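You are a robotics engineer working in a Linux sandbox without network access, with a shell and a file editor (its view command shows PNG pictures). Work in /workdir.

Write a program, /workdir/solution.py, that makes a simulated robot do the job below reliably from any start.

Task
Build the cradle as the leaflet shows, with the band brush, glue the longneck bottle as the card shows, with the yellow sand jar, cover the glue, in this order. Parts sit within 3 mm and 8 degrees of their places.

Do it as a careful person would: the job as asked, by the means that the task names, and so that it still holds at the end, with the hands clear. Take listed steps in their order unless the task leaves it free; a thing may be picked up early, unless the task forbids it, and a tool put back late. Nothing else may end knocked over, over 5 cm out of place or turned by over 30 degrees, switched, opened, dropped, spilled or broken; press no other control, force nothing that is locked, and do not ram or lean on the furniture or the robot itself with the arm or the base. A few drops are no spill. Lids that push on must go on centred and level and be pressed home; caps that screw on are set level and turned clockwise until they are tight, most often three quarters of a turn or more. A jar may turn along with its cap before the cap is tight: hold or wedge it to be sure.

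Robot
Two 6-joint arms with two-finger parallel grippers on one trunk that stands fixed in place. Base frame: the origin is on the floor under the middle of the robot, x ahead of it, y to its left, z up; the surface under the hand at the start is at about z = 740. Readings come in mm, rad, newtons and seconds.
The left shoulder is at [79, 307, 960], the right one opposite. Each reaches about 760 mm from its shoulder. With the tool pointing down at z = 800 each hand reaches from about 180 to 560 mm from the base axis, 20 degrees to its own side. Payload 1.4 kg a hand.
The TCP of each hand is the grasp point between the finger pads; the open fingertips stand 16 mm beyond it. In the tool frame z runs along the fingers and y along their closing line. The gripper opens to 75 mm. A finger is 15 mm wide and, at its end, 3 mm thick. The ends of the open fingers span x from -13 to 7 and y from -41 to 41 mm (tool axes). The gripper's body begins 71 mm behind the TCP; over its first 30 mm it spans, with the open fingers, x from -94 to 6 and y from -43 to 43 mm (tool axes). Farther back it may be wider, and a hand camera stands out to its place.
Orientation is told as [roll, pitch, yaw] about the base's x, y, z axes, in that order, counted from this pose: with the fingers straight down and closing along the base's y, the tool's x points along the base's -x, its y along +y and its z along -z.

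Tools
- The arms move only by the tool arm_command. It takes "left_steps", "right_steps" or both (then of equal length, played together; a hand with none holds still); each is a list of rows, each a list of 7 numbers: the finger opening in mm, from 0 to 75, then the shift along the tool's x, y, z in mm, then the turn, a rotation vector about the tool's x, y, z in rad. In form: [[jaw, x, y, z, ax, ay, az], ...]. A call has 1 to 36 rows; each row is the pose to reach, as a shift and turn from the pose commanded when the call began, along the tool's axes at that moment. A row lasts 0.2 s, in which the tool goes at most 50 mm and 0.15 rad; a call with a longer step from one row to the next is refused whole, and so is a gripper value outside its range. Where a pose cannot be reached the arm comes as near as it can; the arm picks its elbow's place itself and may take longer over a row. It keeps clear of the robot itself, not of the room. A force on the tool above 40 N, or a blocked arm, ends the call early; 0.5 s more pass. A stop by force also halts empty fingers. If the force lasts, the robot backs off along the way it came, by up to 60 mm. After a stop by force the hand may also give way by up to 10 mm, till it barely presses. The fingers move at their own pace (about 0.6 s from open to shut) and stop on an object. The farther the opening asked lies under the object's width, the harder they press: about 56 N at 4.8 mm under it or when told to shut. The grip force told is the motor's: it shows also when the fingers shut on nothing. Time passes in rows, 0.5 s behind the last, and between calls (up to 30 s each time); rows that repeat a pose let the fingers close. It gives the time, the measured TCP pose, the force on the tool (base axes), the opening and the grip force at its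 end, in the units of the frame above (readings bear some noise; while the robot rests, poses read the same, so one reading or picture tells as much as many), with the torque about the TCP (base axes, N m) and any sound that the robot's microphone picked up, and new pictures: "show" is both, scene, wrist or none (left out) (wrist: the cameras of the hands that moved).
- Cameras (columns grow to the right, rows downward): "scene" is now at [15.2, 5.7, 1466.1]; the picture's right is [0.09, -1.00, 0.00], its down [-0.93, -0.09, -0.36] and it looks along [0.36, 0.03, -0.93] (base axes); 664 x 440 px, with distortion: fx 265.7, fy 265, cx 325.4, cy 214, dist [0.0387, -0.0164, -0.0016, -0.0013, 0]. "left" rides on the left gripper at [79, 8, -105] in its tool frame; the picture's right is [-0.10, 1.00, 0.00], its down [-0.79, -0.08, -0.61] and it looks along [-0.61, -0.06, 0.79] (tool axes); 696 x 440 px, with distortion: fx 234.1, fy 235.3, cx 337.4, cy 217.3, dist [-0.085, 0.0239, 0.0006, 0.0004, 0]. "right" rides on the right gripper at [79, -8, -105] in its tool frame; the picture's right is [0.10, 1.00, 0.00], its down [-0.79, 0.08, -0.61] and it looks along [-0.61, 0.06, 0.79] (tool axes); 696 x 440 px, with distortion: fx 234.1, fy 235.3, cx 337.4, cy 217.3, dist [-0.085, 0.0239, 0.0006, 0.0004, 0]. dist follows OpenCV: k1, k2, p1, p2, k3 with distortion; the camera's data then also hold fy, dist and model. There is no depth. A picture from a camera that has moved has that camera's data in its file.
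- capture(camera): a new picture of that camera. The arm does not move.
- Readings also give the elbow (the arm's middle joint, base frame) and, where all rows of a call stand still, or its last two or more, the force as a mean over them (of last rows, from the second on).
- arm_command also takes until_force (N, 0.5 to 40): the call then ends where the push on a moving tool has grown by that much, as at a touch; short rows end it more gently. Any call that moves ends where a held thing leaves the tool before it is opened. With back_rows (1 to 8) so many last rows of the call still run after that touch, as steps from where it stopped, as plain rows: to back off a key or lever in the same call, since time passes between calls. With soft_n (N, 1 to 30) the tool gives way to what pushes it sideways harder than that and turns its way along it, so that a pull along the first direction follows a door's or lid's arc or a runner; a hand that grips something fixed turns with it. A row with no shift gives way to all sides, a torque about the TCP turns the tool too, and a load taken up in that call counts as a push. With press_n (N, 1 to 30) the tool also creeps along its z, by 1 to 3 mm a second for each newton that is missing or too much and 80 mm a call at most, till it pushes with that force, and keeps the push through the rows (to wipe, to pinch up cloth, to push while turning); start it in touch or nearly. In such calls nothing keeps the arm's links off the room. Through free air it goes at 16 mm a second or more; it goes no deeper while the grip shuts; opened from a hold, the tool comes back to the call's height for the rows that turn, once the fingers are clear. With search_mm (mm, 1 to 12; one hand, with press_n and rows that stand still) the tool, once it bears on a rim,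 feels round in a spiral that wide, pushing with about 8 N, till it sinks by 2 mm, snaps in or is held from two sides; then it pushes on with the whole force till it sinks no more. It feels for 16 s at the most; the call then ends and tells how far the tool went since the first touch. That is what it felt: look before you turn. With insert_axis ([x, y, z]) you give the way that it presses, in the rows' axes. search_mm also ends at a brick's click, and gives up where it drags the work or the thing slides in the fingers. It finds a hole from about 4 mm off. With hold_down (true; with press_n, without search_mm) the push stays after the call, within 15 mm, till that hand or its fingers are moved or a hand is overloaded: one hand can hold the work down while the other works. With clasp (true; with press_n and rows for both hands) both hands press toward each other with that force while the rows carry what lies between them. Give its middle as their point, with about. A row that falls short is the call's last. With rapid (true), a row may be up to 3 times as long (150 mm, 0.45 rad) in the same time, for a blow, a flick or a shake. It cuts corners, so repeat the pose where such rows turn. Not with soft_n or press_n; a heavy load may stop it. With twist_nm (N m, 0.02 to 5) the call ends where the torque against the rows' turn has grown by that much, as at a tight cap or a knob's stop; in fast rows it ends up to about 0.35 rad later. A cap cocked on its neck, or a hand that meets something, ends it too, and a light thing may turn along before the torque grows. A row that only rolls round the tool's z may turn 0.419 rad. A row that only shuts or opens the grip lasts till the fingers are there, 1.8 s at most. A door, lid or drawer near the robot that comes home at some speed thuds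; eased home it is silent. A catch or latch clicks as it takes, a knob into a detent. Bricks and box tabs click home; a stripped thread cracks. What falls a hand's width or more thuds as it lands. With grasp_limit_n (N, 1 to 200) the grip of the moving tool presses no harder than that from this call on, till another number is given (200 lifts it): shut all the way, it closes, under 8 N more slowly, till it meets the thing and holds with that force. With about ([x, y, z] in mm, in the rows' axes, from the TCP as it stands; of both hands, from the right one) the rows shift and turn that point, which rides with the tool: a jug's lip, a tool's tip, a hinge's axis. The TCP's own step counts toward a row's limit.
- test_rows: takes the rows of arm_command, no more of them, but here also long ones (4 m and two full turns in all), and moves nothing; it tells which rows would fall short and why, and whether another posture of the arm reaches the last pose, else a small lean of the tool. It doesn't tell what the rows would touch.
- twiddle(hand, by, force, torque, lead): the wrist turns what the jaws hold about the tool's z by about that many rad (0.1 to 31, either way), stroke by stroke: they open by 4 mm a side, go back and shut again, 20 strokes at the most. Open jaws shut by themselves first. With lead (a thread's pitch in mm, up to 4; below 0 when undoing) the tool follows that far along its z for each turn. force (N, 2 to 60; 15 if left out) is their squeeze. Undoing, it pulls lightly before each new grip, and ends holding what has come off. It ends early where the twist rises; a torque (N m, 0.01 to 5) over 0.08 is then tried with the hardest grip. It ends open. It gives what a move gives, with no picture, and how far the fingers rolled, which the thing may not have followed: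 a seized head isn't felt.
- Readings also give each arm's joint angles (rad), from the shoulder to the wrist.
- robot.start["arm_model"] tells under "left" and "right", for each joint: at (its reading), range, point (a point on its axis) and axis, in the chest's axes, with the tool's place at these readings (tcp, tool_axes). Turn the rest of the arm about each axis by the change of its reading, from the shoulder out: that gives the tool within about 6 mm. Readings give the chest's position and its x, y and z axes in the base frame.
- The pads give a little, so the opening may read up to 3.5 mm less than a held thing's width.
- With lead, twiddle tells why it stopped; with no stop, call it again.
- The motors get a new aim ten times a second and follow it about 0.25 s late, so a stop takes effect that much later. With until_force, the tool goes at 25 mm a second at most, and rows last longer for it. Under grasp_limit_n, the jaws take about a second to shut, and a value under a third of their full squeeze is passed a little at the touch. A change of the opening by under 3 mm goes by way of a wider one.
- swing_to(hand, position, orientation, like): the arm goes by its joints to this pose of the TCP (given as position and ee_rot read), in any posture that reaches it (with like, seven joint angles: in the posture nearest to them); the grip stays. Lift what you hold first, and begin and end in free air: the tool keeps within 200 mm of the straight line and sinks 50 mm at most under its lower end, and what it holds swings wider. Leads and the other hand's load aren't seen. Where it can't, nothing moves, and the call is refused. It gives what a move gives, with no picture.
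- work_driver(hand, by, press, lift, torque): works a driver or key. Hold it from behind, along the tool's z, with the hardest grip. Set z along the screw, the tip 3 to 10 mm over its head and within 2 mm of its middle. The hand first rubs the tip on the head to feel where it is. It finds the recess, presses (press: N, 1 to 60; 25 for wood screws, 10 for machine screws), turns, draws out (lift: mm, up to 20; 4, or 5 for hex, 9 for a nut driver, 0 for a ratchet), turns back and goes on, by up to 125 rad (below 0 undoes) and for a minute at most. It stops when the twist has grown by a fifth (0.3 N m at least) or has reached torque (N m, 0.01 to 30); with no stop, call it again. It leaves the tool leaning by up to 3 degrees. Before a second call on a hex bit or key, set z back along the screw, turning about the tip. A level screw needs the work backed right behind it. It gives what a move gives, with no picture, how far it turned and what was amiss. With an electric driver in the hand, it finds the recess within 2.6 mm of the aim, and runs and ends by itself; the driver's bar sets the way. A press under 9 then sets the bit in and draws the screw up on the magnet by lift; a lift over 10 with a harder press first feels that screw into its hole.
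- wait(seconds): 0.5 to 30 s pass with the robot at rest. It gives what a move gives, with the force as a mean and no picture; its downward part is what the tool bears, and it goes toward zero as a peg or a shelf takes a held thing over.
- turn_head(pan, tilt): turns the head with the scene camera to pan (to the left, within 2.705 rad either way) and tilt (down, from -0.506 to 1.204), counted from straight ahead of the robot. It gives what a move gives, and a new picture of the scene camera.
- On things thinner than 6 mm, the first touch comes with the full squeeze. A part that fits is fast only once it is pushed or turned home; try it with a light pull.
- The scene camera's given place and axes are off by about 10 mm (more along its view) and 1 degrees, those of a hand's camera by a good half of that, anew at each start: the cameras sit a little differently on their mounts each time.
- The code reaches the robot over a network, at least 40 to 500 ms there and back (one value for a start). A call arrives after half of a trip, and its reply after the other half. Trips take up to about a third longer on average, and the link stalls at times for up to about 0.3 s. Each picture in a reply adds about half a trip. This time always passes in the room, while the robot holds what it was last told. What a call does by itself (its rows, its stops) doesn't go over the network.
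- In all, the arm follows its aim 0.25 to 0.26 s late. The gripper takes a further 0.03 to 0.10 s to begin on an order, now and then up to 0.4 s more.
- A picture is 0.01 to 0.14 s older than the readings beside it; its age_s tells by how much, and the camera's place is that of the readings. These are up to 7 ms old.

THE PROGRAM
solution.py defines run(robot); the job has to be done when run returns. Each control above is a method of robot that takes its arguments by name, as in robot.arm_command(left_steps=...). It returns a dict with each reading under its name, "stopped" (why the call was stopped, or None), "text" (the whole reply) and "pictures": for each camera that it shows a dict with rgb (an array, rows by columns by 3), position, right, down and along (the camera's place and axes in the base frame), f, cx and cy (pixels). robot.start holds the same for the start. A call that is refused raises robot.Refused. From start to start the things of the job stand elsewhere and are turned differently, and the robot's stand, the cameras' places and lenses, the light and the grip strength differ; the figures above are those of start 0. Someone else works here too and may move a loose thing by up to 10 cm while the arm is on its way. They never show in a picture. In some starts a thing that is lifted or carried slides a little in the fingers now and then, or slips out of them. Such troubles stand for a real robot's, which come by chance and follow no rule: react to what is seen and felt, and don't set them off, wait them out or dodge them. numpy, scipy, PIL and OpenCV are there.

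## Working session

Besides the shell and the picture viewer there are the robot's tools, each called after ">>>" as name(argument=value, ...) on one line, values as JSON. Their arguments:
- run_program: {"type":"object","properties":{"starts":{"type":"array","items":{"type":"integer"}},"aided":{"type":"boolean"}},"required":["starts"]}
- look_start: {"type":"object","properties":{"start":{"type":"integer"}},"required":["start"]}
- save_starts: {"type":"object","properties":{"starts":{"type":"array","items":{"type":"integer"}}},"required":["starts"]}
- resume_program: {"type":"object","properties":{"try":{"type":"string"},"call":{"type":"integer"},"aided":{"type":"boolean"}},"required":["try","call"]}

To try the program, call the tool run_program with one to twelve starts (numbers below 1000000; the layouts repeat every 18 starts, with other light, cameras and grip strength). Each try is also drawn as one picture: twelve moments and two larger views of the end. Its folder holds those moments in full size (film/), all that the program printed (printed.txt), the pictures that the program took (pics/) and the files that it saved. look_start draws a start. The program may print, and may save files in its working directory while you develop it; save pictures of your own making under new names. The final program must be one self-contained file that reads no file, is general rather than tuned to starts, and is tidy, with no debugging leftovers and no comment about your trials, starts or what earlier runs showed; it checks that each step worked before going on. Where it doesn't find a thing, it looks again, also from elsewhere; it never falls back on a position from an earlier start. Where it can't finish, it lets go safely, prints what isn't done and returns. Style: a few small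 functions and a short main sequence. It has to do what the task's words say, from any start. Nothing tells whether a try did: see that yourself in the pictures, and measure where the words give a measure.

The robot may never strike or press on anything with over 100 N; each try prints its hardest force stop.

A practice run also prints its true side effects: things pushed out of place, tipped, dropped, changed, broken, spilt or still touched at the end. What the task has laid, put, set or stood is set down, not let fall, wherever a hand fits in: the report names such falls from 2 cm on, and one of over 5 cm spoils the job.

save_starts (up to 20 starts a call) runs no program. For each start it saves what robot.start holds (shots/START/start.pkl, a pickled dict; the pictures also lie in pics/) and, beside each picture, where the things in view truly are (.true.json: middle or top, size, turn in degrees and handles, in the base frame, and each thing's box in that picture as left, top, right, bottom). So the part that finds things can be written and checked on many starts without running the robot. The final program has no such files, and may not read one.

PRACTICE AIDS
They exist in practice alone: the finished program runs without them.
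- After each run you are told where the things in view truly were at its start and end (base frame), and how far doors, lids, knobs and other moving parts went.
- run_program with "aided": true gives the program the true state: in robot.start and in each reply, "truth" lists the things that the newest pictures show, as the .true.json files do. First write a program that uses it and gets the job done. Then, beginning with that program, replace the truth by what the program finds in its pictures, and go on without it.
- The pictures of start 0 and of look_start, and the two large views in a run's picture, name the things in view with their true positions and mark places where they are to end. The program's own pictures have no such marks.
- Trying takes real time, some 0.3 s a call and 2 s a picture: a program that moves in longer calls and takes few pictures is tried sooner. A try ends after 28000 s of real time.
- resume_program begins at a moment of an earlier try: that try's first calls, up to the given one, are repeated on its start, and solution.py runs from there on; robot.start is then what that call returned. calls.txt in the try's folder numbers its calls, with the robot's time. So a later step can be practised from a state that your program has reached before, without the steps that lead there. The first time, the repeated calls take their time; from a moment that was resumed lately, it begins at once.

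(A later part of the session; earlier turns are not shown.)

>>> run_program(starts=[157,159,160,165,167,180,181,182,184,186,189,191], aided=true)

```text
start 157: the program ran to its end; ended at 1730 s after 695 calls; force stops 0; side effects: none; picture: runs/033_start157/film.png
truly, at the start (base frame, mm): cradle bed middle [494.0, -45.0, 748.0], turned -15.0 degrees; roller cheek middle [561.0, 387.0, 767.0], turned -89.0 degrees; roller cheek middle [562.0, 332.0, 767.0], turned -89.0 degrees; rubber roller middle [381.0, 350.0, 762.0], turned -50.0 degrees; rubber roller middle [436.0, 351.0, 762.0], turned -50.0 degrees; end stop middle [563.0, 277.0, 789.0], turned -89.0 degrees; neck fork middle [564.0, 217.0, 780.0], turned -89.0 degrees; catch pan middle [417.0, 221.0, 757.0], turned -89.0 degrees; sand guard middle [484.0, 352.0, 794.0], turned -89.0 degrees; longneck bottle middle [602.0, -308.0, 779.0], turned 104.0 degrees; crank cork middle [493.0, -481.0, 751.0], turned -114.0 degrees; band brush middle [530.0, -266.0, 765.0], turned 88.0 degrees; yellow sand jar middle [349.0, -212.0, 779.0], turned 61.0 degrees; glue jar middle [408.0, -314.0, 787.0], turned 62.0 degrees; cradle parts tray middle [488.0, 290.0, 761.0], turned -89.0 degrees; bottle and brush tray middle [574.0, -310.0, 761.0], turned -92.0 degrees
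truly, at the end (base frame, mm): cradle bed middle [448.0, -38.0, 748.0], turned 65.0 degrees; roller cheek middle [398.0, -145.0, 767.0], turned -115.0 degrees; roller cheek middle [438.0, -60.0, 767.0], turned -115.0 degrees; rubber roller middle [396.0, -92.0, 776.0], turned 155.0 degrees; end stop middle [390.0, -161.0, 789.0], turned -115.0 degrees; neck fork middle [486.0, 43.0, 780.0], turned -115.0 degrees; catch pan middle [467.0, 0.0, 757.0], turned -115.0 degrees; sand guard middle [410.0, 27.0, 794.0], turned 64.0 degrees; longneck bottle middle [442.0, -52.0, 809.0], turned 155.0 degrees; crank cork middle [510.0, 67.0, 805.0], turned -25.0 degrees; band brush middle [531.0, -263.0, 765.0], turned 88.0 degrees; yellow sand jar middle [351.0, -213.0, 779.0], turned 61.0 degrees; glue jar middle [408.0, -314.0, 787.0], turned 62.0 degrees; cradle parts tray middle [487.0, 290.0, 761.0], turned -89.0 degrees; bottle and brush tray middle [574.0, -310.0, 761.0], turned -92.0 degrees

start 159: the program ran to its end; ended at 1803 s after 781 calls; force stops 1, the hardest at 40 N; side effects: none; picture: runs/033_start159/film.png
truly, at the start (base frame, mm): cradle bed middle [495.0, -95.0, 748.0], turned -90.0 degrees; roller cheek middle [561.0, 317.0, 767.0], turned -91.0 degrees; roller cheek middle [559.0, 262.0, 767.0], turned -91.0 degrees; rubber roller middle [380.0, 288.0, 762.0], turned -52.0 degrees; rubber roller middle [435.0, 287.0, 762.0], turned -52.0 degrees; end stop middle [558.0, 207.0, 789.0], turned -91.0 degrees; neck fork middle [557.0, 148.0, 780.0], turned -91.0 degrees; catch pan middle [410.0, 158.0, 757.0], turned -91.0 degrees; sand guard middle [483.0, 286.0, 794.0], turned -91.0 degrees; longneck bottle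 middle [597.0, -417.0, 779.0], turned 106.0 degrees; crank cork middle [652.0, -200.0, 751.0], turned -24.0 degrees; band brush middle [525.0, -376.0, 765.0], turned 89.0 degrees; yellow sand jar middle [339.0, -96.0, 779.0], turned -5.0 degrees; cradle parts tray middle [484.0, 224.0, 761.0], turned -91.0 degrees; glue jar middle [372.0, -491.0, 787.0], turned 56.0 degrees
truly, at the end (base frame, mm): cradle bed middle [438.0, -92.0, 748.0], turned 62.0 degrees; roller cheek middle [383.0, -196.0, 767.0], turned -118.0 degrees; roller cheek middle [427.0, -114.0, 767.0], turned -118.0 degrees; rubber roller middle [383.0, -144.0, 776.0], turned -28.0 degrees; end stop middle [373.0, -212.0, 789.0], turned -118.0 degrees; neck fork middle [481.0, -14.0, 780.0], turned -118.0 degrees; catch pan middle [459.0, -56.0, 757.0], turned 62.0 degrees; sand guard middle [404.0, -26.0, 794.0], turned -118.0 degrees; longneck bottle middle [431.0, -106.0, 809.0], turned -28.0 degrees; crank cork middle [506.0, 10.0, 807.0], turned -28.0 degrees; band brush middle [523.0, -372.0, 765.0], turned 89.0 degrees; yellow sand jar middle [421.0, -387.0, 779.0], turned -62.0 degrees; glue jar middle [372.0, -491.0, 787.0], turned 56.0 degrees; cradle parts tray middle [484.0, 224.0, 761.0], turned -91.0 degrees; bottle and brush tray middle [569.0, -419.0, 761.0], turned -90.0 degrees

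start 160: the program ran to its end; ended at 733 s after 338 calls; force stops 0; side effects: none; picture: runs/033_start160/film.png
truly, at the start (base frame, mm): cradle bed middle [321.0, 59.0, 748.0], turned -172.0 degrees; roller cheek middle [400.0, 443.0, 767.0], turned -89.0 degrees; roller cheek middle [400.0, 388.0, 767.0], turned -89.0 degrees; rubber roller middle [220.0, 408.0, 762.0], turned -53.0 degrees; rubber roller middle [275.0, 409.0, 762.0], turned -53.0 degrees; end stop middle [401.0, 333.0, 789.0], turned -89.0 degrees; neck fork middle [401.0, 273.0, 780.0], turned -89.0 degrees; catch pan middle [247.0, 292.0, 757.0], turned 110.0 degrees; sand guard middle [323.0, 409.0, 794.0], turned -89.0 degrees; longneck bottle middle [445.0, -243.0, 779.0], turned 106.0 degrees; crank cork middle [312.0, -428.0, 751.0], turned 94.0 degrees; band brush middle [372.0, -203.0, 765.0], turned 90.0 degrees; yellow sand jar middle [276.0, -169.0, 779.0], turned 71.0 degrees; cradle parts tray middle [325.0, 347.0, 761.0], turned -89.0 degrees; glue jar middle [223.0, -299.0, 787.0], turned 75.0 degrees; bottle cradle leaflet middle [646.0, 113.0, 873.0], turned -91.0 degrees
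truly, at the end (base frame, mm): cradle bed middle [314.0, 25.0, 748.0], turned 61.0 degrees; roller cheek middle [258.0, -78.0, 767.0], turned -119.0 degrees; roller cheek middle [302.0, 4.0, 767.0], turned -119.0 degrees; rubber roller middle [258.0, -26.0, 776.0], turned 151.0 degrees; rubber roller middle [301.0, -50.0, 776.0], turned -29.0 degrees; end stop middle [249.0, -94.0, 789.0], turned -120.0 degrees; neck fork middle [357.0, 104.0, 780.0], turned -119.0 degrees; catch pan middle [334.0, 62.0, 757.0], turned 62.0 degrees; sand guard middle [279.0, 92.0, 794.0], turned 61.0 degrees; longneck bottle middle [306.0, 11.0, 809.0], turned -29.0 degrees; crank cork middle [312.0, -428.0, 751.0], turned 94.0 degrees; band brush middle [372.0, -203.0, 765.0], turned 90.0 degrees; yellow sand jar middle [276.0, -169.0, 779.0], turned 71.0 degrees; bottle and brush tray middle [417.0, -245.0, 761.0], turned -90.0 degrees; glue jar middle [223.0, -299.0, 787.0], turned 75.0 degrees; bottle cradle leaflet middle [646.0, 113.0, 873.0], turned -91.0 degrees

start 165: the program ran to its end; ended at 1448 s after 677 calls; force stops 0; side effects: cradle stop is still touched; cradle bottle is still touched; picture: runs/033_start165/film.png
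truly, at the start (base frame, mm): cradle bed middle [345.0, 55.0, 748.0], turned -90.0 degrees; roller cheek middle [409.0, 476.0, 767.0], turned -90.0 degrees; roller cheek middle [409.0, 421.0, 767.0], turned -90.0 degrees; rubber roller middle [229.0, 441.0, 762.0], turned -85.0 degrees; rubber roller middle [284.0, 442.0, 762.0], turned -85.0 degrees; end stop middle [410.0, 366.0, 789.0], turned -90.0 degrees; neck fork middle [410.0, 306.0, 780.0], turned -90.0 degrees; catch pan middle [210.0, 132.0, 751.0], turned -19.0 degrees; sand guard middle [332.0, 442.0, 794.0], turned -90.0 degrees; longneck bottle middle [442.0, -252.0, 779.0], turned 115.0 degrees; crank cork middle [330.0, -379.0, 756.0], turned 10.0 degrees; band brush middle [367.0, -216.0, 765.0], turned 94.0 degrees; yellow sand jar middle [279.0, -207.0, 779.0], turned 163.0 degrees; cradle parts tray middle [335.0, 380.0, 761.0], turned -90.0 degrees; bottle and brush tray middle [414.0, -255.0, 761.0], turned -86.0 degrees; glue jar middle [231.0, -332.0, 787.0], turned 67.0 degrees
truly, at the end (base frame, mm): cradle bed middle [342.0, 56.0, 748.0], turned 62.0 degrees; roller cheek middle [287.0, -49.0, 767.0], turned -118.0 degrees; roller cheek middle [331.0, 34.0, 767.0], turned -118.0 degrees; rubber roller middle [288.0, 3.0, 776.0], turned 152.0 degrees; end stop middle [278.0, -72.0, 790.0], turned -118.0 degrees; neck fork middle [378.0, 136.0, 785.0], turned -118.0 degrees; catch pan middle [361.0, 93.0, 757.0], turned 62.0 degrees; sand guard middle [307.0, 122.0, 794.0], turned 62.0 degrees; longneck bottle middle [343.0, 32.0, 816.0], turned -2.0 degrees; crank cork middle [383.0, 163.0, 800.0], turned -24.0 degrees; band brush middle [366.0, -211.0, 765.0], turned 94.0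 degrees; yellow sand jar middle [281.0, -242.0, 779.0], turned 78.0 degrees; glue jar middle [231.0, -332.0, 787.0], turned 67.0 degrees; bottle and brush tray middle [414.0, -255.0, 761.0], turned -86.0 degrees; cradle parts tray middle [335.0, 380.0, 761.0], turned -89.0 degrees; next band card middle [665.0, -279.0, 847.0], turned -100.0 degrees

start 167: the program ran to its end; ended at 1650 s after 836 calls; force stops 0; side effects: none; picture: runs/033_start167/film.png
truly, at the start (base frame, mm): cradle bed middle [387.0, 42.0, 748.0], turned 87.0 degrees; roller cheek middle [489.0, 447.0, 767.0], turned -87.0 degrees; roller cheek middle [492.0, 392.0, 767.0], turned -87.0 degrees; rubber roller middle [311.0, 406.0, 762.0], turned -48.0 degrees; rubber roller middle [366.0, 408.0, 762.0], turned -48.0 degrees; end stop middle [494.0, 337.0, 789.0], turned -87.0 degrees; neck fork middle [497.0, 277.0, 780.0], turned -87.0 degrees; catch pan middle [350.0, 278.0, 757.0], turned -87.0 degrees; sand guard middle [414.0, 411.0, 794.0], turned -87.0 degrees; longneck bottle middle [543.0, -253.0, 779.0], turned 106.0 degrees; crank cork middle [355.0, -425.0, 751.0], turned 106.0 degrees; band brush middle [470.0, -213.0, 765.0], turned 90.0 degrees; yellow sand jar middle [387.0, -176.0, 779.0], turned 75.0 degrees; glue jar middle [315.0, -280.0, 787.0], turned 110.0 degrees; cradle parts tray middle [418.0, 349.0, 761.0], turned -87.0 degrees; bottle and brush tray middle [515.0, -255.0, 761.0], turned -90.0 degrees
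truly, at the end (base frame, mm): cradle bed middle [383.0, 32.0, 748.0], turned 57.0 degrees; roller cheek middle [319.0, -67.0, 767.0], turned -123.0 degrees; roller cheek middle [370.0, 11.0, 767.0], turned -123.0 degrees; rubber roller middle [324.0, -16.0, 776.0], turned 147.0 degrees; rubber roller middle [365.0, -42.0, 776.0], turned 147.0 degrees; end stop middle [307.0, -86.0, 789.0], turned -123.0 degrees; neck fork middle [432.0, 107.0, 780.0], turned -123.0 degrees; catch pan middle [405.0, 67.0, 757.0], turned -122.0 degrees; sand guard middle [354.0, 101.0, 794.0], turned 57.0 degrees; longneck bottle middle [373.0, 15.0, 809.0], turned 147.0 degrees; crank cork middle [437.0, 136.0, 805.0], turned 147.0 degrees; band brush middle [470.0, -209.0, 765.0], turned 90.0 degrees; yellow sand jar middle [358.0, -388.0, 779.0], turned 39.0 degrees; cradle parts tray middle [418.0, 349.0, 761.0], turned -87.0 degrees; glue jar middle [315.0, -280.0, 787.0], turned 110.0 degrees; bottle cradle leaflet middle [757.0, 84.0, 873.0], turned -75.0 degrees

start 180: the program ran to its end; ended at 419 s after 192 calls; force stops 0; side effects: none; picture: runs/033_start180/film.png
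truly, at the start (base frame, mm): cradle bed middle [345.0, 105.0, 748.0], turned -90.0 degrees; roller cheek middle [419.0, 502.0, 767.0], turned -93.0 degrees; roller cheek middle [416.0, 447.0, 767.0], turned -93.0 degrees; rubber roller middle [237.0, 478.0, 762.0], turned -5.0 degrees; rubber roller middle [292.0, 476.0, 762.0], turned -5.0 degrees; end stop middle [413.0, 392.0, 789.0], turned -93.0 degrees; neck fork middle [410.0, 333.0, 780.0], turned -93.0 degrees; catch pan middle [298.0, 345.0, 757.0], turned 120.0 degrees; sand guard middle [340.0, 473.0, 794.0], turned -93.0 degrees; longneck bottle middle [420.0, -193.0, 779.0], turned 111.0 degrees; crank cork middle [363.0, -313.0, 759.0], turned -72.0 degrees; band brush middle [346.0, -154.0, 765.0], turned 91.0 degrees; yellow sand jar middle [211.0, 71.0, 779.0], turned -146.0 degrees; cradle parts tray middle [339.0, 411.0, 761.0], turned -93.0 degrees; glue jar middle [210.0, -257.0, 787.0], turned 96.0 degrees; bottle and brush tray middle [392.0, -196.0, 761.0], turned -89.0 degrees
truly, at the end (base frame, mm): cradle bed middle [345.0, 105.0, 748.0], turned -90.0 degrees; roller cheek middle [419.0, 502.0, 767.0], turned -93.0 degrees; roller cheek middle [416.0, 447.0, 767.0], turned -93.0 degrees; rubber roller middle [237.0, 478.0, 762.0], turned -5.0 degrees; rubber roller middle [292.0, 476.0, 762.0], turned -5.0 degrees; end stop middle [413.0, 392.0, 789.0], turned -93.0 degrees; neck fork middle [410.0, 333.0, 780.0], turned -93.0 degrees; catch pan middle [298.0, 345.0, 757.0], turned 120.0 degrees; sand guard middle [340.0, 473.0, 794.0], turned -93.0 degrees; longneck bottle middle [420.0, -193.0, 779.0], turned 111.0 degrees; crank cork middle [363.0, -313.0, 759.0], turned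 -72.0 degrees; band brush middle [346.0, -154.0, 765.0], turned 91.0 degrees; yellow sand jar middle [211.0, 71.0, 779.0], turned -146.0 degrees; cradle parts tray middle [339.0, 411.0, 761.0], turned -93.0 degrees; glue jar middle [210.0, -257.0, 787.0], turned 96.0 degrees; bottle and brush tray middle [392.0, -196.0, 761.0], turned -89.0 degrees

start 181: the program ran to its end; ended at 1512 s after 693 calls; force stops 0; side effects: none; picture: runs/033_start181/film.png
truly, at the start (base frame, mm): cradle bed middle [445.0, 55.0, 748.0], turned -90.0 degrees; roller cheek middle [500.0, 474.0, 767.0], turned -85.0 degrees; roller cheek middle [505.0, 420.0, 767.0], turned -85.0 degrees; rubber roller middle [324.0, 427.0, 762.0], turned -46.0 degrees; rubber roller middle [378.0, 431.0, 762.0], turned -46.0 degrees; end stop middle [509.0, 365.0, 789.0], turned -85.0 degrees; neck fork middle [514.0, 305.0, 780.0], turned -85.0 degrees; catch pan middle [367.0, 300.0, 757.0], turned -85.0 degrees; sand guard middle [426.0, 435.0, 794.0], turned -85.0 degrees; longneck bottle middle [543.0, -253.0, 779.0], turned 106.0 degrees; crank cork middle [460.0, -443.0, 751.0], turned 114.0 degrees; band brush middle [470.0, -212.0, 765.0], turned 90.0 degrees; yellow sand jar middle [345.0, -189.0, 779.0], turned -53.0 degrees; cradle parts tray middle [433.0, 374.0, 761.0], turned -85.0 degrees; glue jar middle [308.0, -347.0, 787.0], turned 104.0 degrees; bottle and brush tray middle [515.0, -255.0, 761.0], turned -90.0 degrees
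truly, at the end (base frame, mm): cradle bed middle [392.0, 40.0, 748.0], turned 58.0 degrees; roller cheek middle [330.0, -59.0, 767.0], turned -122.0 degrees; roller cheek middle [380.0, 20.0, 767.0], turned -122.0 degrees; rubber roller middle [334.0, -7.0, 776.0], turned 148.0 degrees; rubber roller middle [375.0, -33.0, 776.0], turned 148.0 degrees; end stop middle [320.0, -75.0, 789.0], turned -122.0 degrees; neck fork middle [440.0, 116.0, 780.0], turned -122.0 degrees; catch pan middle [415.0, 76.0, 757.0], turned -122.0 degrees; sand guard middle [362.0, 109.0, 794.0], turned -122.0 degrees; longneck bottle middle [384.0, 26.0, 809.0], turned -32.0 degrees; crank cork middle [446.0, 149.0, 809.0], turned 148.0 degrees; band brush middle [469.0, -208.0, 765.0], turned 90.0 degrees; yellow sand jar middle [344.0, -188.0, 779.0], turned -54.0 degrees; glue jar middle [308.0, -347.0, 787.0], turned 104.0 degrees; cradle parts tray middle [432.0, 374.0, 761.0], turned -85.0 degrees; bottle and brush tray middle [514.0, -255.0, 761.0], turned -90.0 degrees

start 182: the program ran to its end; ended at 1857 s after 749 calls; force stops 0; side effects: none; picture: runs/033_start182/film.png
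truly, at the start (base frame, mm): cradle bed middle [395.0, 55.0, 748.0], turned -90.0 degrees; roller cheek middle [468.0, 466.0, 767.0], turned -93.0 degrees; roller cheek middle [466.0, 411.0, 767.0], turned -93.0 degrees; rubber roller middle [287.0, 442.0, 762.0], turned -92.0 degrees; rubber roller middle [342.0, 439.0, 762.0], turned -92.0 degrees; end stop middle [463.0, 356.0, 789.0], turned -93.0 degrees; neck fork middle [460.0, 296.0, 780.0], turned -93.0 degrees; catch pan middle [575.0, 359.0, 751.0], turned 1.0 degrees; sand guard middle [390.0, 437.0, 794.0], turned -93.0 degrees; longneck bottle middle [493.0, -253.0, 779.0], turned 106.0 degrees; crank cork middle [342.0, -397.0, 751.0], turned 113.0 degrees; band brush middle [420.0, -213.0, 765.0], turned 90.0 degrees; yellow sand jar middle [255.0, 152.0, 779.0], turned 11.0 degrees; cradle parts tray middle [389.0, 375.0, 761.0], turned -93.0 degrees; glue jar middle [313.0, -310.0, 787.0], turned 95.0 degrees; bottle and brush tray middle [465.0, -255.0, 761.0], turned -90.0 degrees
truly, at the end (base frame, mm): cradle bed middle [350.0, -24.0, 748.0], turned 51.0 degrees; roller cheek middle [276.0, -116.0, 767.0], turned -129.0 degrees; roller cheek middle [335.0, -44.0, 767.0], turned -129.0 degrees; rubber roller middle [287.0, -64.0, 776.0], turned -39.0 degrees; rubber roller middle [324.0, -95.0, 776.0], turned 141.0 degrees; end stop middle [264.0, -130.0, 789.0], turned -129.0 degrees; neck fork middle [407.0, 45.0, 780.0], turned -129.0 degrees; catch pan middle [377.0, 8.0, 757.0], turned -129.0 degrees; sand guard middle [329.0, 48.0, 794.0], turned 51.0 degrees; longneck bottle middle [340.0, -37.0, 809.0], turned -39.0 degrees; crank cork middle [420.0, 75.0, 816.0], turned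 141.0 degrees; band brush middle [420.0, -209.0, 765.0], turned 90.0 degrees; yellow sand jar middle [325.0, -445.0, 779.0], turned -62.0 degrees; glue jar middle [312.0, -310.0, 787.0], turned 96.0 degrees; cradle parts tray middle [389.0, 375.0, 761.0], turned -93.0 degrees; bottle and brush tray middle [464.0, -255.0, 761.0], turned -90.0 degrees

start 184: the program ran to its end; ended at 1838 s after 742 calls; force stops 0; side effects: none; picture: runs/033_start184/film.png
truly, at the start (base frame, mm): cradle bed middle [395.0, -45.0, 748.0], turned -90.0 degrees; roller cheek middle [451.0, 385.0, 767.0], turned -87.0 degrees; roller cheek middle [454.0, 330.0, 767.0], turned -87.0 degrees; rubber roller middle [273.0, 342.0, 762.0], turned -83.0 degrees; rubber roller middle [328.0, 345.0, 762.0], turned -83.0 degrees; end stop middle [457.0, 275.0, 789.0], turned -87.0 degrees; neck fork middle [460.0, 215.0, 780.0], turned -87.0 degrees; catch pan middle [255.0, -1.0, 751.0], turned 170.0 degrees; sand guard middle [376.0, 347.0, 794.0], turned -87.0 degrees; longneck bottle middle [493.0, -353.0, 779.0], turned 112.0 degrees; crank cork middle [373.0, -478.0, 751.0], turned -25.0 degrees; band brush middle [420.0, -312.0, 765.0], turned 90.0 degrees; yellow sand jar middle [275.0, -272.0, 779.0], turned -168.0 degrees; cradle parts tray middle [381.0, 286.0, 761.0], turned -87.0 degrees; glue jar middle [290.0, -436.0, 787.0], turned 78.0 degrees; bottle and brush tray middle [465.0, -355.0, 761.0], turned -90.0 degrees
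truly, at the end (base frame, mm): cradle bed middle [400.0, -38.0, 748.0], turned 66.0 degrees; roller cheek middle [352.0, -146.0, 767.0], turned -114.0 degrees; roller cheek middle [390.0, -60.0, 767.0], turned -114.0 degrees; rubber roller middle [348.0, -93.0, 776.0], turned -24.0 degrees; end stop middle [344.0, -163.0, 789.0], turned -114.0 degrees; neck fork middle [436.0, 43.0, 780.0], turned -114.0 degrees; catch pan middle [417.0, 1.0, 757.0], turned 66.0 degrees; sand guard middle [361.0, 26.0, 794.0], turned 66.0 degrees; longneck bottle middle [393.0, -53.0, 809.0], turned 156.0 degrees; crank cork middle [458.0, 68.0, 802.0], turned -24.0 degrees; band brush middle [420.0, -309.0, 765.0], turned 90.0 degrees; yellow sand jar middle [267.0, -269.0, 779.0], turned -168.0 degrees; glue jar middle [290.0, -436.0, 787.0], turned 78.0 degrees; cradle parts tray middle [382.0, 285.0, 761.0], turned -87.0 degrees; bottle and brush tray middle [464.0, -355.0, 761.0], turned -90.0 degrees

start 186: the program ran to its end; ended at 1710 s after 695 calls; force stops 0; side effects: none; picture: runs/033_start186/film.png
truly, at the start (base frame, mm): cradle bed middle [422.0, 85.0, 748.0], turned 0.0 degrees; roller cheek middle [509.0, 450.0, 767.0], turned -84.0 degrees; roller cheek middle [515.0, 395.0, 767.0], turned -84.0 degrees; rubber roller middle [333.0, 399.0, 762.0], turned -45.0 degrees; rubber roller middle [388.0, 405.0, 762.0], turned -45.0 degrees; end stop middle [520.0, 341.0, 789.0], turned -84.0 degrees; neck fork middle [526.0, 281.0, 780.0], turned -84.0 degrees; catch pan middle [379.0, 273.0, 757.0], turned -84.0 degrees; sand guard middle [436.0, 410.0, 794.0], turned -84.0 degrees; longneck bottle middle [543.0, -223.0,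 779.0], turned 102.0 degrees; crank cork middle [467.0, -427.0, 751.0], turned -7.0 degrees; band brush middle [474.0, -177.0, 765.0], turned 85.0 degrees; yellow sand jar middle [317.0, -174.0, 779.0], turned 9.0 degrees; glue jar middle [321.0, -343.0, 787.0], turned 57.0 degrees; cradle parts tray middle [444.0, 348.0, 761.0], turned -84.0 degrees; bottle and brush tray middle [515.0, -223.0, 761.0], turned -95.0 degrees
truly, at the end (base frame, mm): cradle bed middle [382.0, 14.0, 748.0], turned 54.0 degrees; roller cheek middle [313.0, -82.0, 767.0], turned -126.0 degrees; roller cheek middle [367.0, -6.0, 767.0], turned -125.0 degrees; rubber roller middle [320.0, -29.0, 776.0], turned 145.0 degrees; rubber roller middle [360.0, -57.0, 776.0], turned 145.0 degrees; end stop middle [302.0, -97.0, 789.0], turned -126.0 degrees; neck fork middle [433.0, 87.0, 780.0], turned -126.0 degrees; catch pan middle [407.0, 48.0, 757.0], turned -125.0 degrees; sand guard middle [356.0, 85.0, 794.0], turned 54.0 degrees; longneck bottle middle [373.0, 3.0, 809.0], turned -35.0 degrees; crank cork middle [446.0, 119.0, 818.0], turned 145.0 degrees; band brush middle [473.0, -172.0, 765.0], turned 84.0 degrees; yellow sand jar middle [316.0, -174.0, 779.0], turned 7.0 degrees; glue jar middle [321.0, -343.0, 787.0], turned 57.0 degrees; cradle parts tray middle [444.0, 348.0, 761.0], turned -84.0 degrees; bottle and brush tray middle [514.0, -223.0, 761.0], turned -94.0 degrees

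start 189: the program ran to its end; ended at 646 s after 277 calls; force stops 0; side effects: none; picture: runs/033_start189/film.png
truly, at the start (base frame, mm): cradle bed middle [495.0, 105.0, 748.0], turned -90.0 degrees; roller cheek middle [557.0, 524.0, 767.0], turned -92.0 degrees; roller cheek middle [555.0, 469.0, 767.0], turned -92.0 degrees; rubber roller middle [376.0, 498.0, 762.0], turned -68.0 degrees; rubber roller middle [431.0, 496.0, 762.0], turned -68.0 degrees; end stop middle [553.0, 414.0, 789.0], turned -92.0 degrees; neck fork middle [551.0, 354.0, 780.0], turned -92.0 degrees; catch pan middle [426.0, 384.0, 757.0], turned 93.0 degrees; sand guard middle [479.0, 494.0, 794.0], turned -92.0 degrees; longneck bottle middle [602.0, -205.0, 779.0], turned 107.0 degrees; crank cork middle [621.0, -25.0, 751.0], turned -64.0 degrees; band brush middle [529.0, -166.0, 765.0], turned 91.0 degrees; yellow sand jar middle [404.0, -148.0, 779.0], turned 58.0 degrees; glue jar middle [403.0, -302.0, 787.0], turned 99.0 degrees; cradle parts tray middle [479.0, 432.0, 761.0], turned -92.0 degrees; bottle and brush tray middle [575.0, -208.0, 761.0], turned -89.0 degrees
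truly, at the end (base frame, mm): cradle bed middle [412.0, 68.0, 748.0], turned 66.0 degrees; roller cheek middle [364.0, -39.0, 767.0], turned -114.0 degrees; roller cheek middle [402.0, 46.0, 767.0], turned -114.0 degrees; rubber roller middle [361.0, 13.0, 776.0], turned -24.0 degrees; rubber roller middle [405.0, -6.0, 776.0], turned -24.0 degrees; end stop middle [553.0, 414.0, 789.0], turned -92.0 degrees; neck fork middle [551.0, 354.0, 780.0], turned -92.0 degrees; catch pan middle [426.0, 384.0, 757.0], turned 93.0 degrees; sand guard middle [479.0, 494.0, 794.0], turned -92.0 degrees; longneck bottle middle [602.0, -205.0, 779.0], turned 107.0 degrees; crank cork middle [621.0, -25.0, 751.0], turned -64.0 degrees; band brush middle [529.0, -166.0, 765.0], turned 91.0 degrees; yellow sand jar middle [404.0, -148.0, 779.0], turned 58.0 degrees; bottle and brush tray middle [575.0, -208.0, 761.0], turned -89.0 degrees; glue jar middle [403.0, -302.0, 787.0], turned 99.0 degrees; next band card middle [815.0, -254.0, 847.0], turned -88.0 degrees

start 191: the program ran to its end; ended at 1553 s after 730 calls; force stops 0; side effects: none; picture: runs/033_start191/film.png
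truly, at the start (base frame, mm): cradle bed middle [495.0, 55.0, 748.0], turned -90.0 degrees; roller cheek middle [546.0, 490.0, 767.0], turned -82.0 degrees; roller cheek middle [554.0, 435.0, 767.0], turned -82.0 degrees; rubber roller middle [372.0, 432.0, 762.0], turned -43.0 degrees; rubber roller middle [427.0, 440.0, 762.0], turned -43.0 degrees; end stop middle [561.0, 381.0, 789.0], turned -82.0 degrees; neck fork middle [569.0, 321.0, 780.0], turned -82.0 degrees; catch pan middle [423.0, 308.0, 757.0], turned -82.0 degrees; sand guard middle [474.0, 446.0, 794.0], turned -82.0 degrees; longneck bottle middle [583.0, -251.0, 779.0], turned 110.0 degrees; crank cork middle [508.0, -366.0, 759.0], turned -129.0 degrees; band brush middle [510.0, -210.0, 765.0], turned 89.0 degrees; yellow sand jar middle [396.0, -244.0, 779.0], turned -125.0 degrees; glue jar middle [405.0, -354.0, 787.0], turned 78.0 degrees; cradle parts tray middle [485.0, 385.0, 761.0], turned -82.0 degrees; bottle and brush tray middle [555.0, -253.0, 761.0], turned -91.0 degrees
truly, at the end (base frame, mm): cradle bed middle [447.0, 47.0, 748.0], turned 62.0 degrees; roller cheek middle [392.0, -57.0, 767.0], turned -118.0 degrees; roller cheek middle [435.0, 25.0, 767.0], turned -118.0 degrees; rubber roller middle [392.0, -6.0, 776.0], turned -28.0 degrees; rubber roller middle [435.0, -27.0, 776.0], turned -28.0 degrees; end stop middle [382.0, -77.0, 789.0], turned -118.0 degrees; neck fork middle [481.0, 126.0, 786.0], turned -117.0 degrees; catch pan middle [466.0, 84.0, 757.0], turned 62.0 degrees; sand guard middle [411.0, 113.0, 794.0], turned -118.0 degrees; longneck bottle middle [454.0, 19.0, 817.0], turned -11.0 degrees; crank cork middle [472.0, 155.0, 806.0], turned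 171.0 degrees; band brush middle [510.0, -207.0, 765.0], turned 89.0 degrees; yellow sand jar middle [505.0, 55.0, 901.0], turned 69.0 degrees; cradle parts tray middle [485.0, 385.0, 761.0], turned -82.0 degrees; bottle cradle leaflet middle [790.0, 123.0, 873.0], turned -97.0 degrees; bottle and brush tray middle [554.0, -253.0, 761.0], turned -91.0 degrees
```

```bash
cd /workdir; for d in runs/033_*; do echo "## ${d: -3} $(tail -1 $d/out.txt)"; awk '/^=====/{s=$2" "$3} /^Trouble/{t=substr($0,10,75)} /^   at /{gsub(/[\[\]\x27,]/,""); print " ",substr(s,1,18),"|",t,"|",$(NF-4),$(NF-3),$(NF-2),$NF} /^Not done|Error/{print}' $d/out.txt; done
```

```text
## 157 END calls 695 t 1729.8 cpu 139 wall 81
## 159 END calls 781 t 1803.3 cpu 152 wall 73
  set_crank [372 | the left arm fell short | let_go:1195 slide:738 follow:723 429
  set_crank [372 | stopped in row 1 (left hand): the force on the tool passed its limit at 40  | get_clear:2127 let_go:1191 follow:723 432
## 160 END calls 338 t 733.0 cpu 98 wall 22
  set_crank [322 | no clear way for the left arm | park:898 travel:889 route:875 322
  set_crank [322 | no clear way for the left arm | park:898 travel:889 route:875 326
  set_crank [322 | no clear way for the left arm | park:898 travel:889 route:875 330
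  set_crank [322 | no clear way for the left arm | park:898 travel:889 route:875 334
  set_crank [322 | no clear way for the left arm | park:898 travel:889 route:875 338
Not done: aborted
## 165 END calls 677 t 1447.6 cpu 150 wall 54
  pour_sand [552 | the right arm fell short | grasp:1162 travel:889 follow:723 582
  pour_sand [552 | the sand jar stops the fingers | pour_sand:2020 pick_jar:2008 grasp:1174 602
  pour_sand [552 | the sand jar stops the fingers | pour_sand:2020 pick_jar:2008 grasp:1174 627
  pour_sand [552 | the sand jar stops the fingers | pour_sand:2020 pick_jar:2008 grasp:1174 652
  pour_sand [552 | the sand jar stops the fingers | pour_sand:2020 pick_jar:2008 grasp:1174 677
Not done: aborted
## 167 END calls 836 t 1649.8 cpu 163 wall 75
  set_bed [27 | the bed is not where it should be | fetch:1255 pick_up:1238 grasp:1165 33
  finish [726 | the bottle does not sit in its place |    at finish:2108 call 739 at finish:2108 739
  finish [726 | the bottle does not sit in its place |    at finish:2108 call 760 at finish:2108 760
  finish [726 | the bottle does not sit in its place |    at finish:2108 call 781 at finish:2108 781
  finish [726 | the bottle does not sit in its place |    at finish:2108 call 802 at finish:2108 802
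  finish [726 | the bottle does not sit in its place |    at finish:2108 call 836 at finish:2108 836
Not done: aborted
## 180 END calls 192 t 418.5 cpu 68 wall 12
  set_bed [29 | the sand jar stops the fingers | move_aside:1342 pick_up:1238 grasp:1174 53
  set_bed [29 | the sand jar stops the fingers | move_aside:1342 pick_up:1238 grasp:1174 89
  set_bed [29 | the sand jar stops the fingers | move_aside:1342 pick_up:1238 grasp:1174 125
  set_bed [29 | the sand jar stops the fingers | move_aside:1342 pick_up:1238 grasp:1174 159
  set_bed [29 | the sand jar stops the fingers | move_aside:1342 pick_up:1238 grasp:1174 192
Not done: aborted
## 181 END calls 693 t 1511.8 cpu 137 wall 63
## 182 END calls 749 t 1856.5 cpu 178 wall 83
## 184 END calls 742 t 1837.8 cpu 168 wall 81
  set_bed [29 | the bed is not where it should be | fetch:1255 pick_up:1238 grasp:1165 35
  set_part roller | the roller did not go home |    at set_part:1712 call 149 at set_part:1712 149
## 186 END calls 695 t 1709.7 cpu 138 wall 67
  set_bed [27 | the bed is not where it should be | fetch:1255 pick_up:1238 grasp:1165 33
## 189 END calls 277 t 645.9 cpu 104 wall 19
  set_part pan | the pan is not where it should be | fetch:1255 pick_up:1238 grasp:1177 195
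  set_part pan | the pan is not where it should be | fetch:1255 pick_up:1238 grasp:1177 221
  set_part pan | the pan is not where it should be | fetch:1255 pick_up:1238 grasp:1165 238
  set_part pan | the pan is not where it should be | pick_up:1238 grasp:1152 approach:1144 254
  set_part pan | the pan is not where it should be | fetch:1255 pick_up:1238 grasp:1177 277
Not done: aborted
## 191 END calls 730 t 1552.5 cpu 159 wall 61
  set_part roller | the roller is not where it should be |    at set_part:1718 call 190 at set_part:1718 190
  pour_sand [619 | missed the crank's knob | at pour_sand:2039 hold_knob:1833 645
  pour_sand [619 | the crank is not where it was | pour_sand:2039 hold_knob:1826 see_crank:1808 664
  pour_sand [619 | the crank is not where it was | pour_sand:2039 hold_knob:1826 see_crank:1808 679
  pour_sand [619 | the crank is not where it was | pour_sand:2039 hold_knob:1826 see_crank:1808 695
  pour_sand [619 | the crank is not where it was | pour_sand:2039 hold_knob:1826 see_crank:1808 730
Not done: aborted
```

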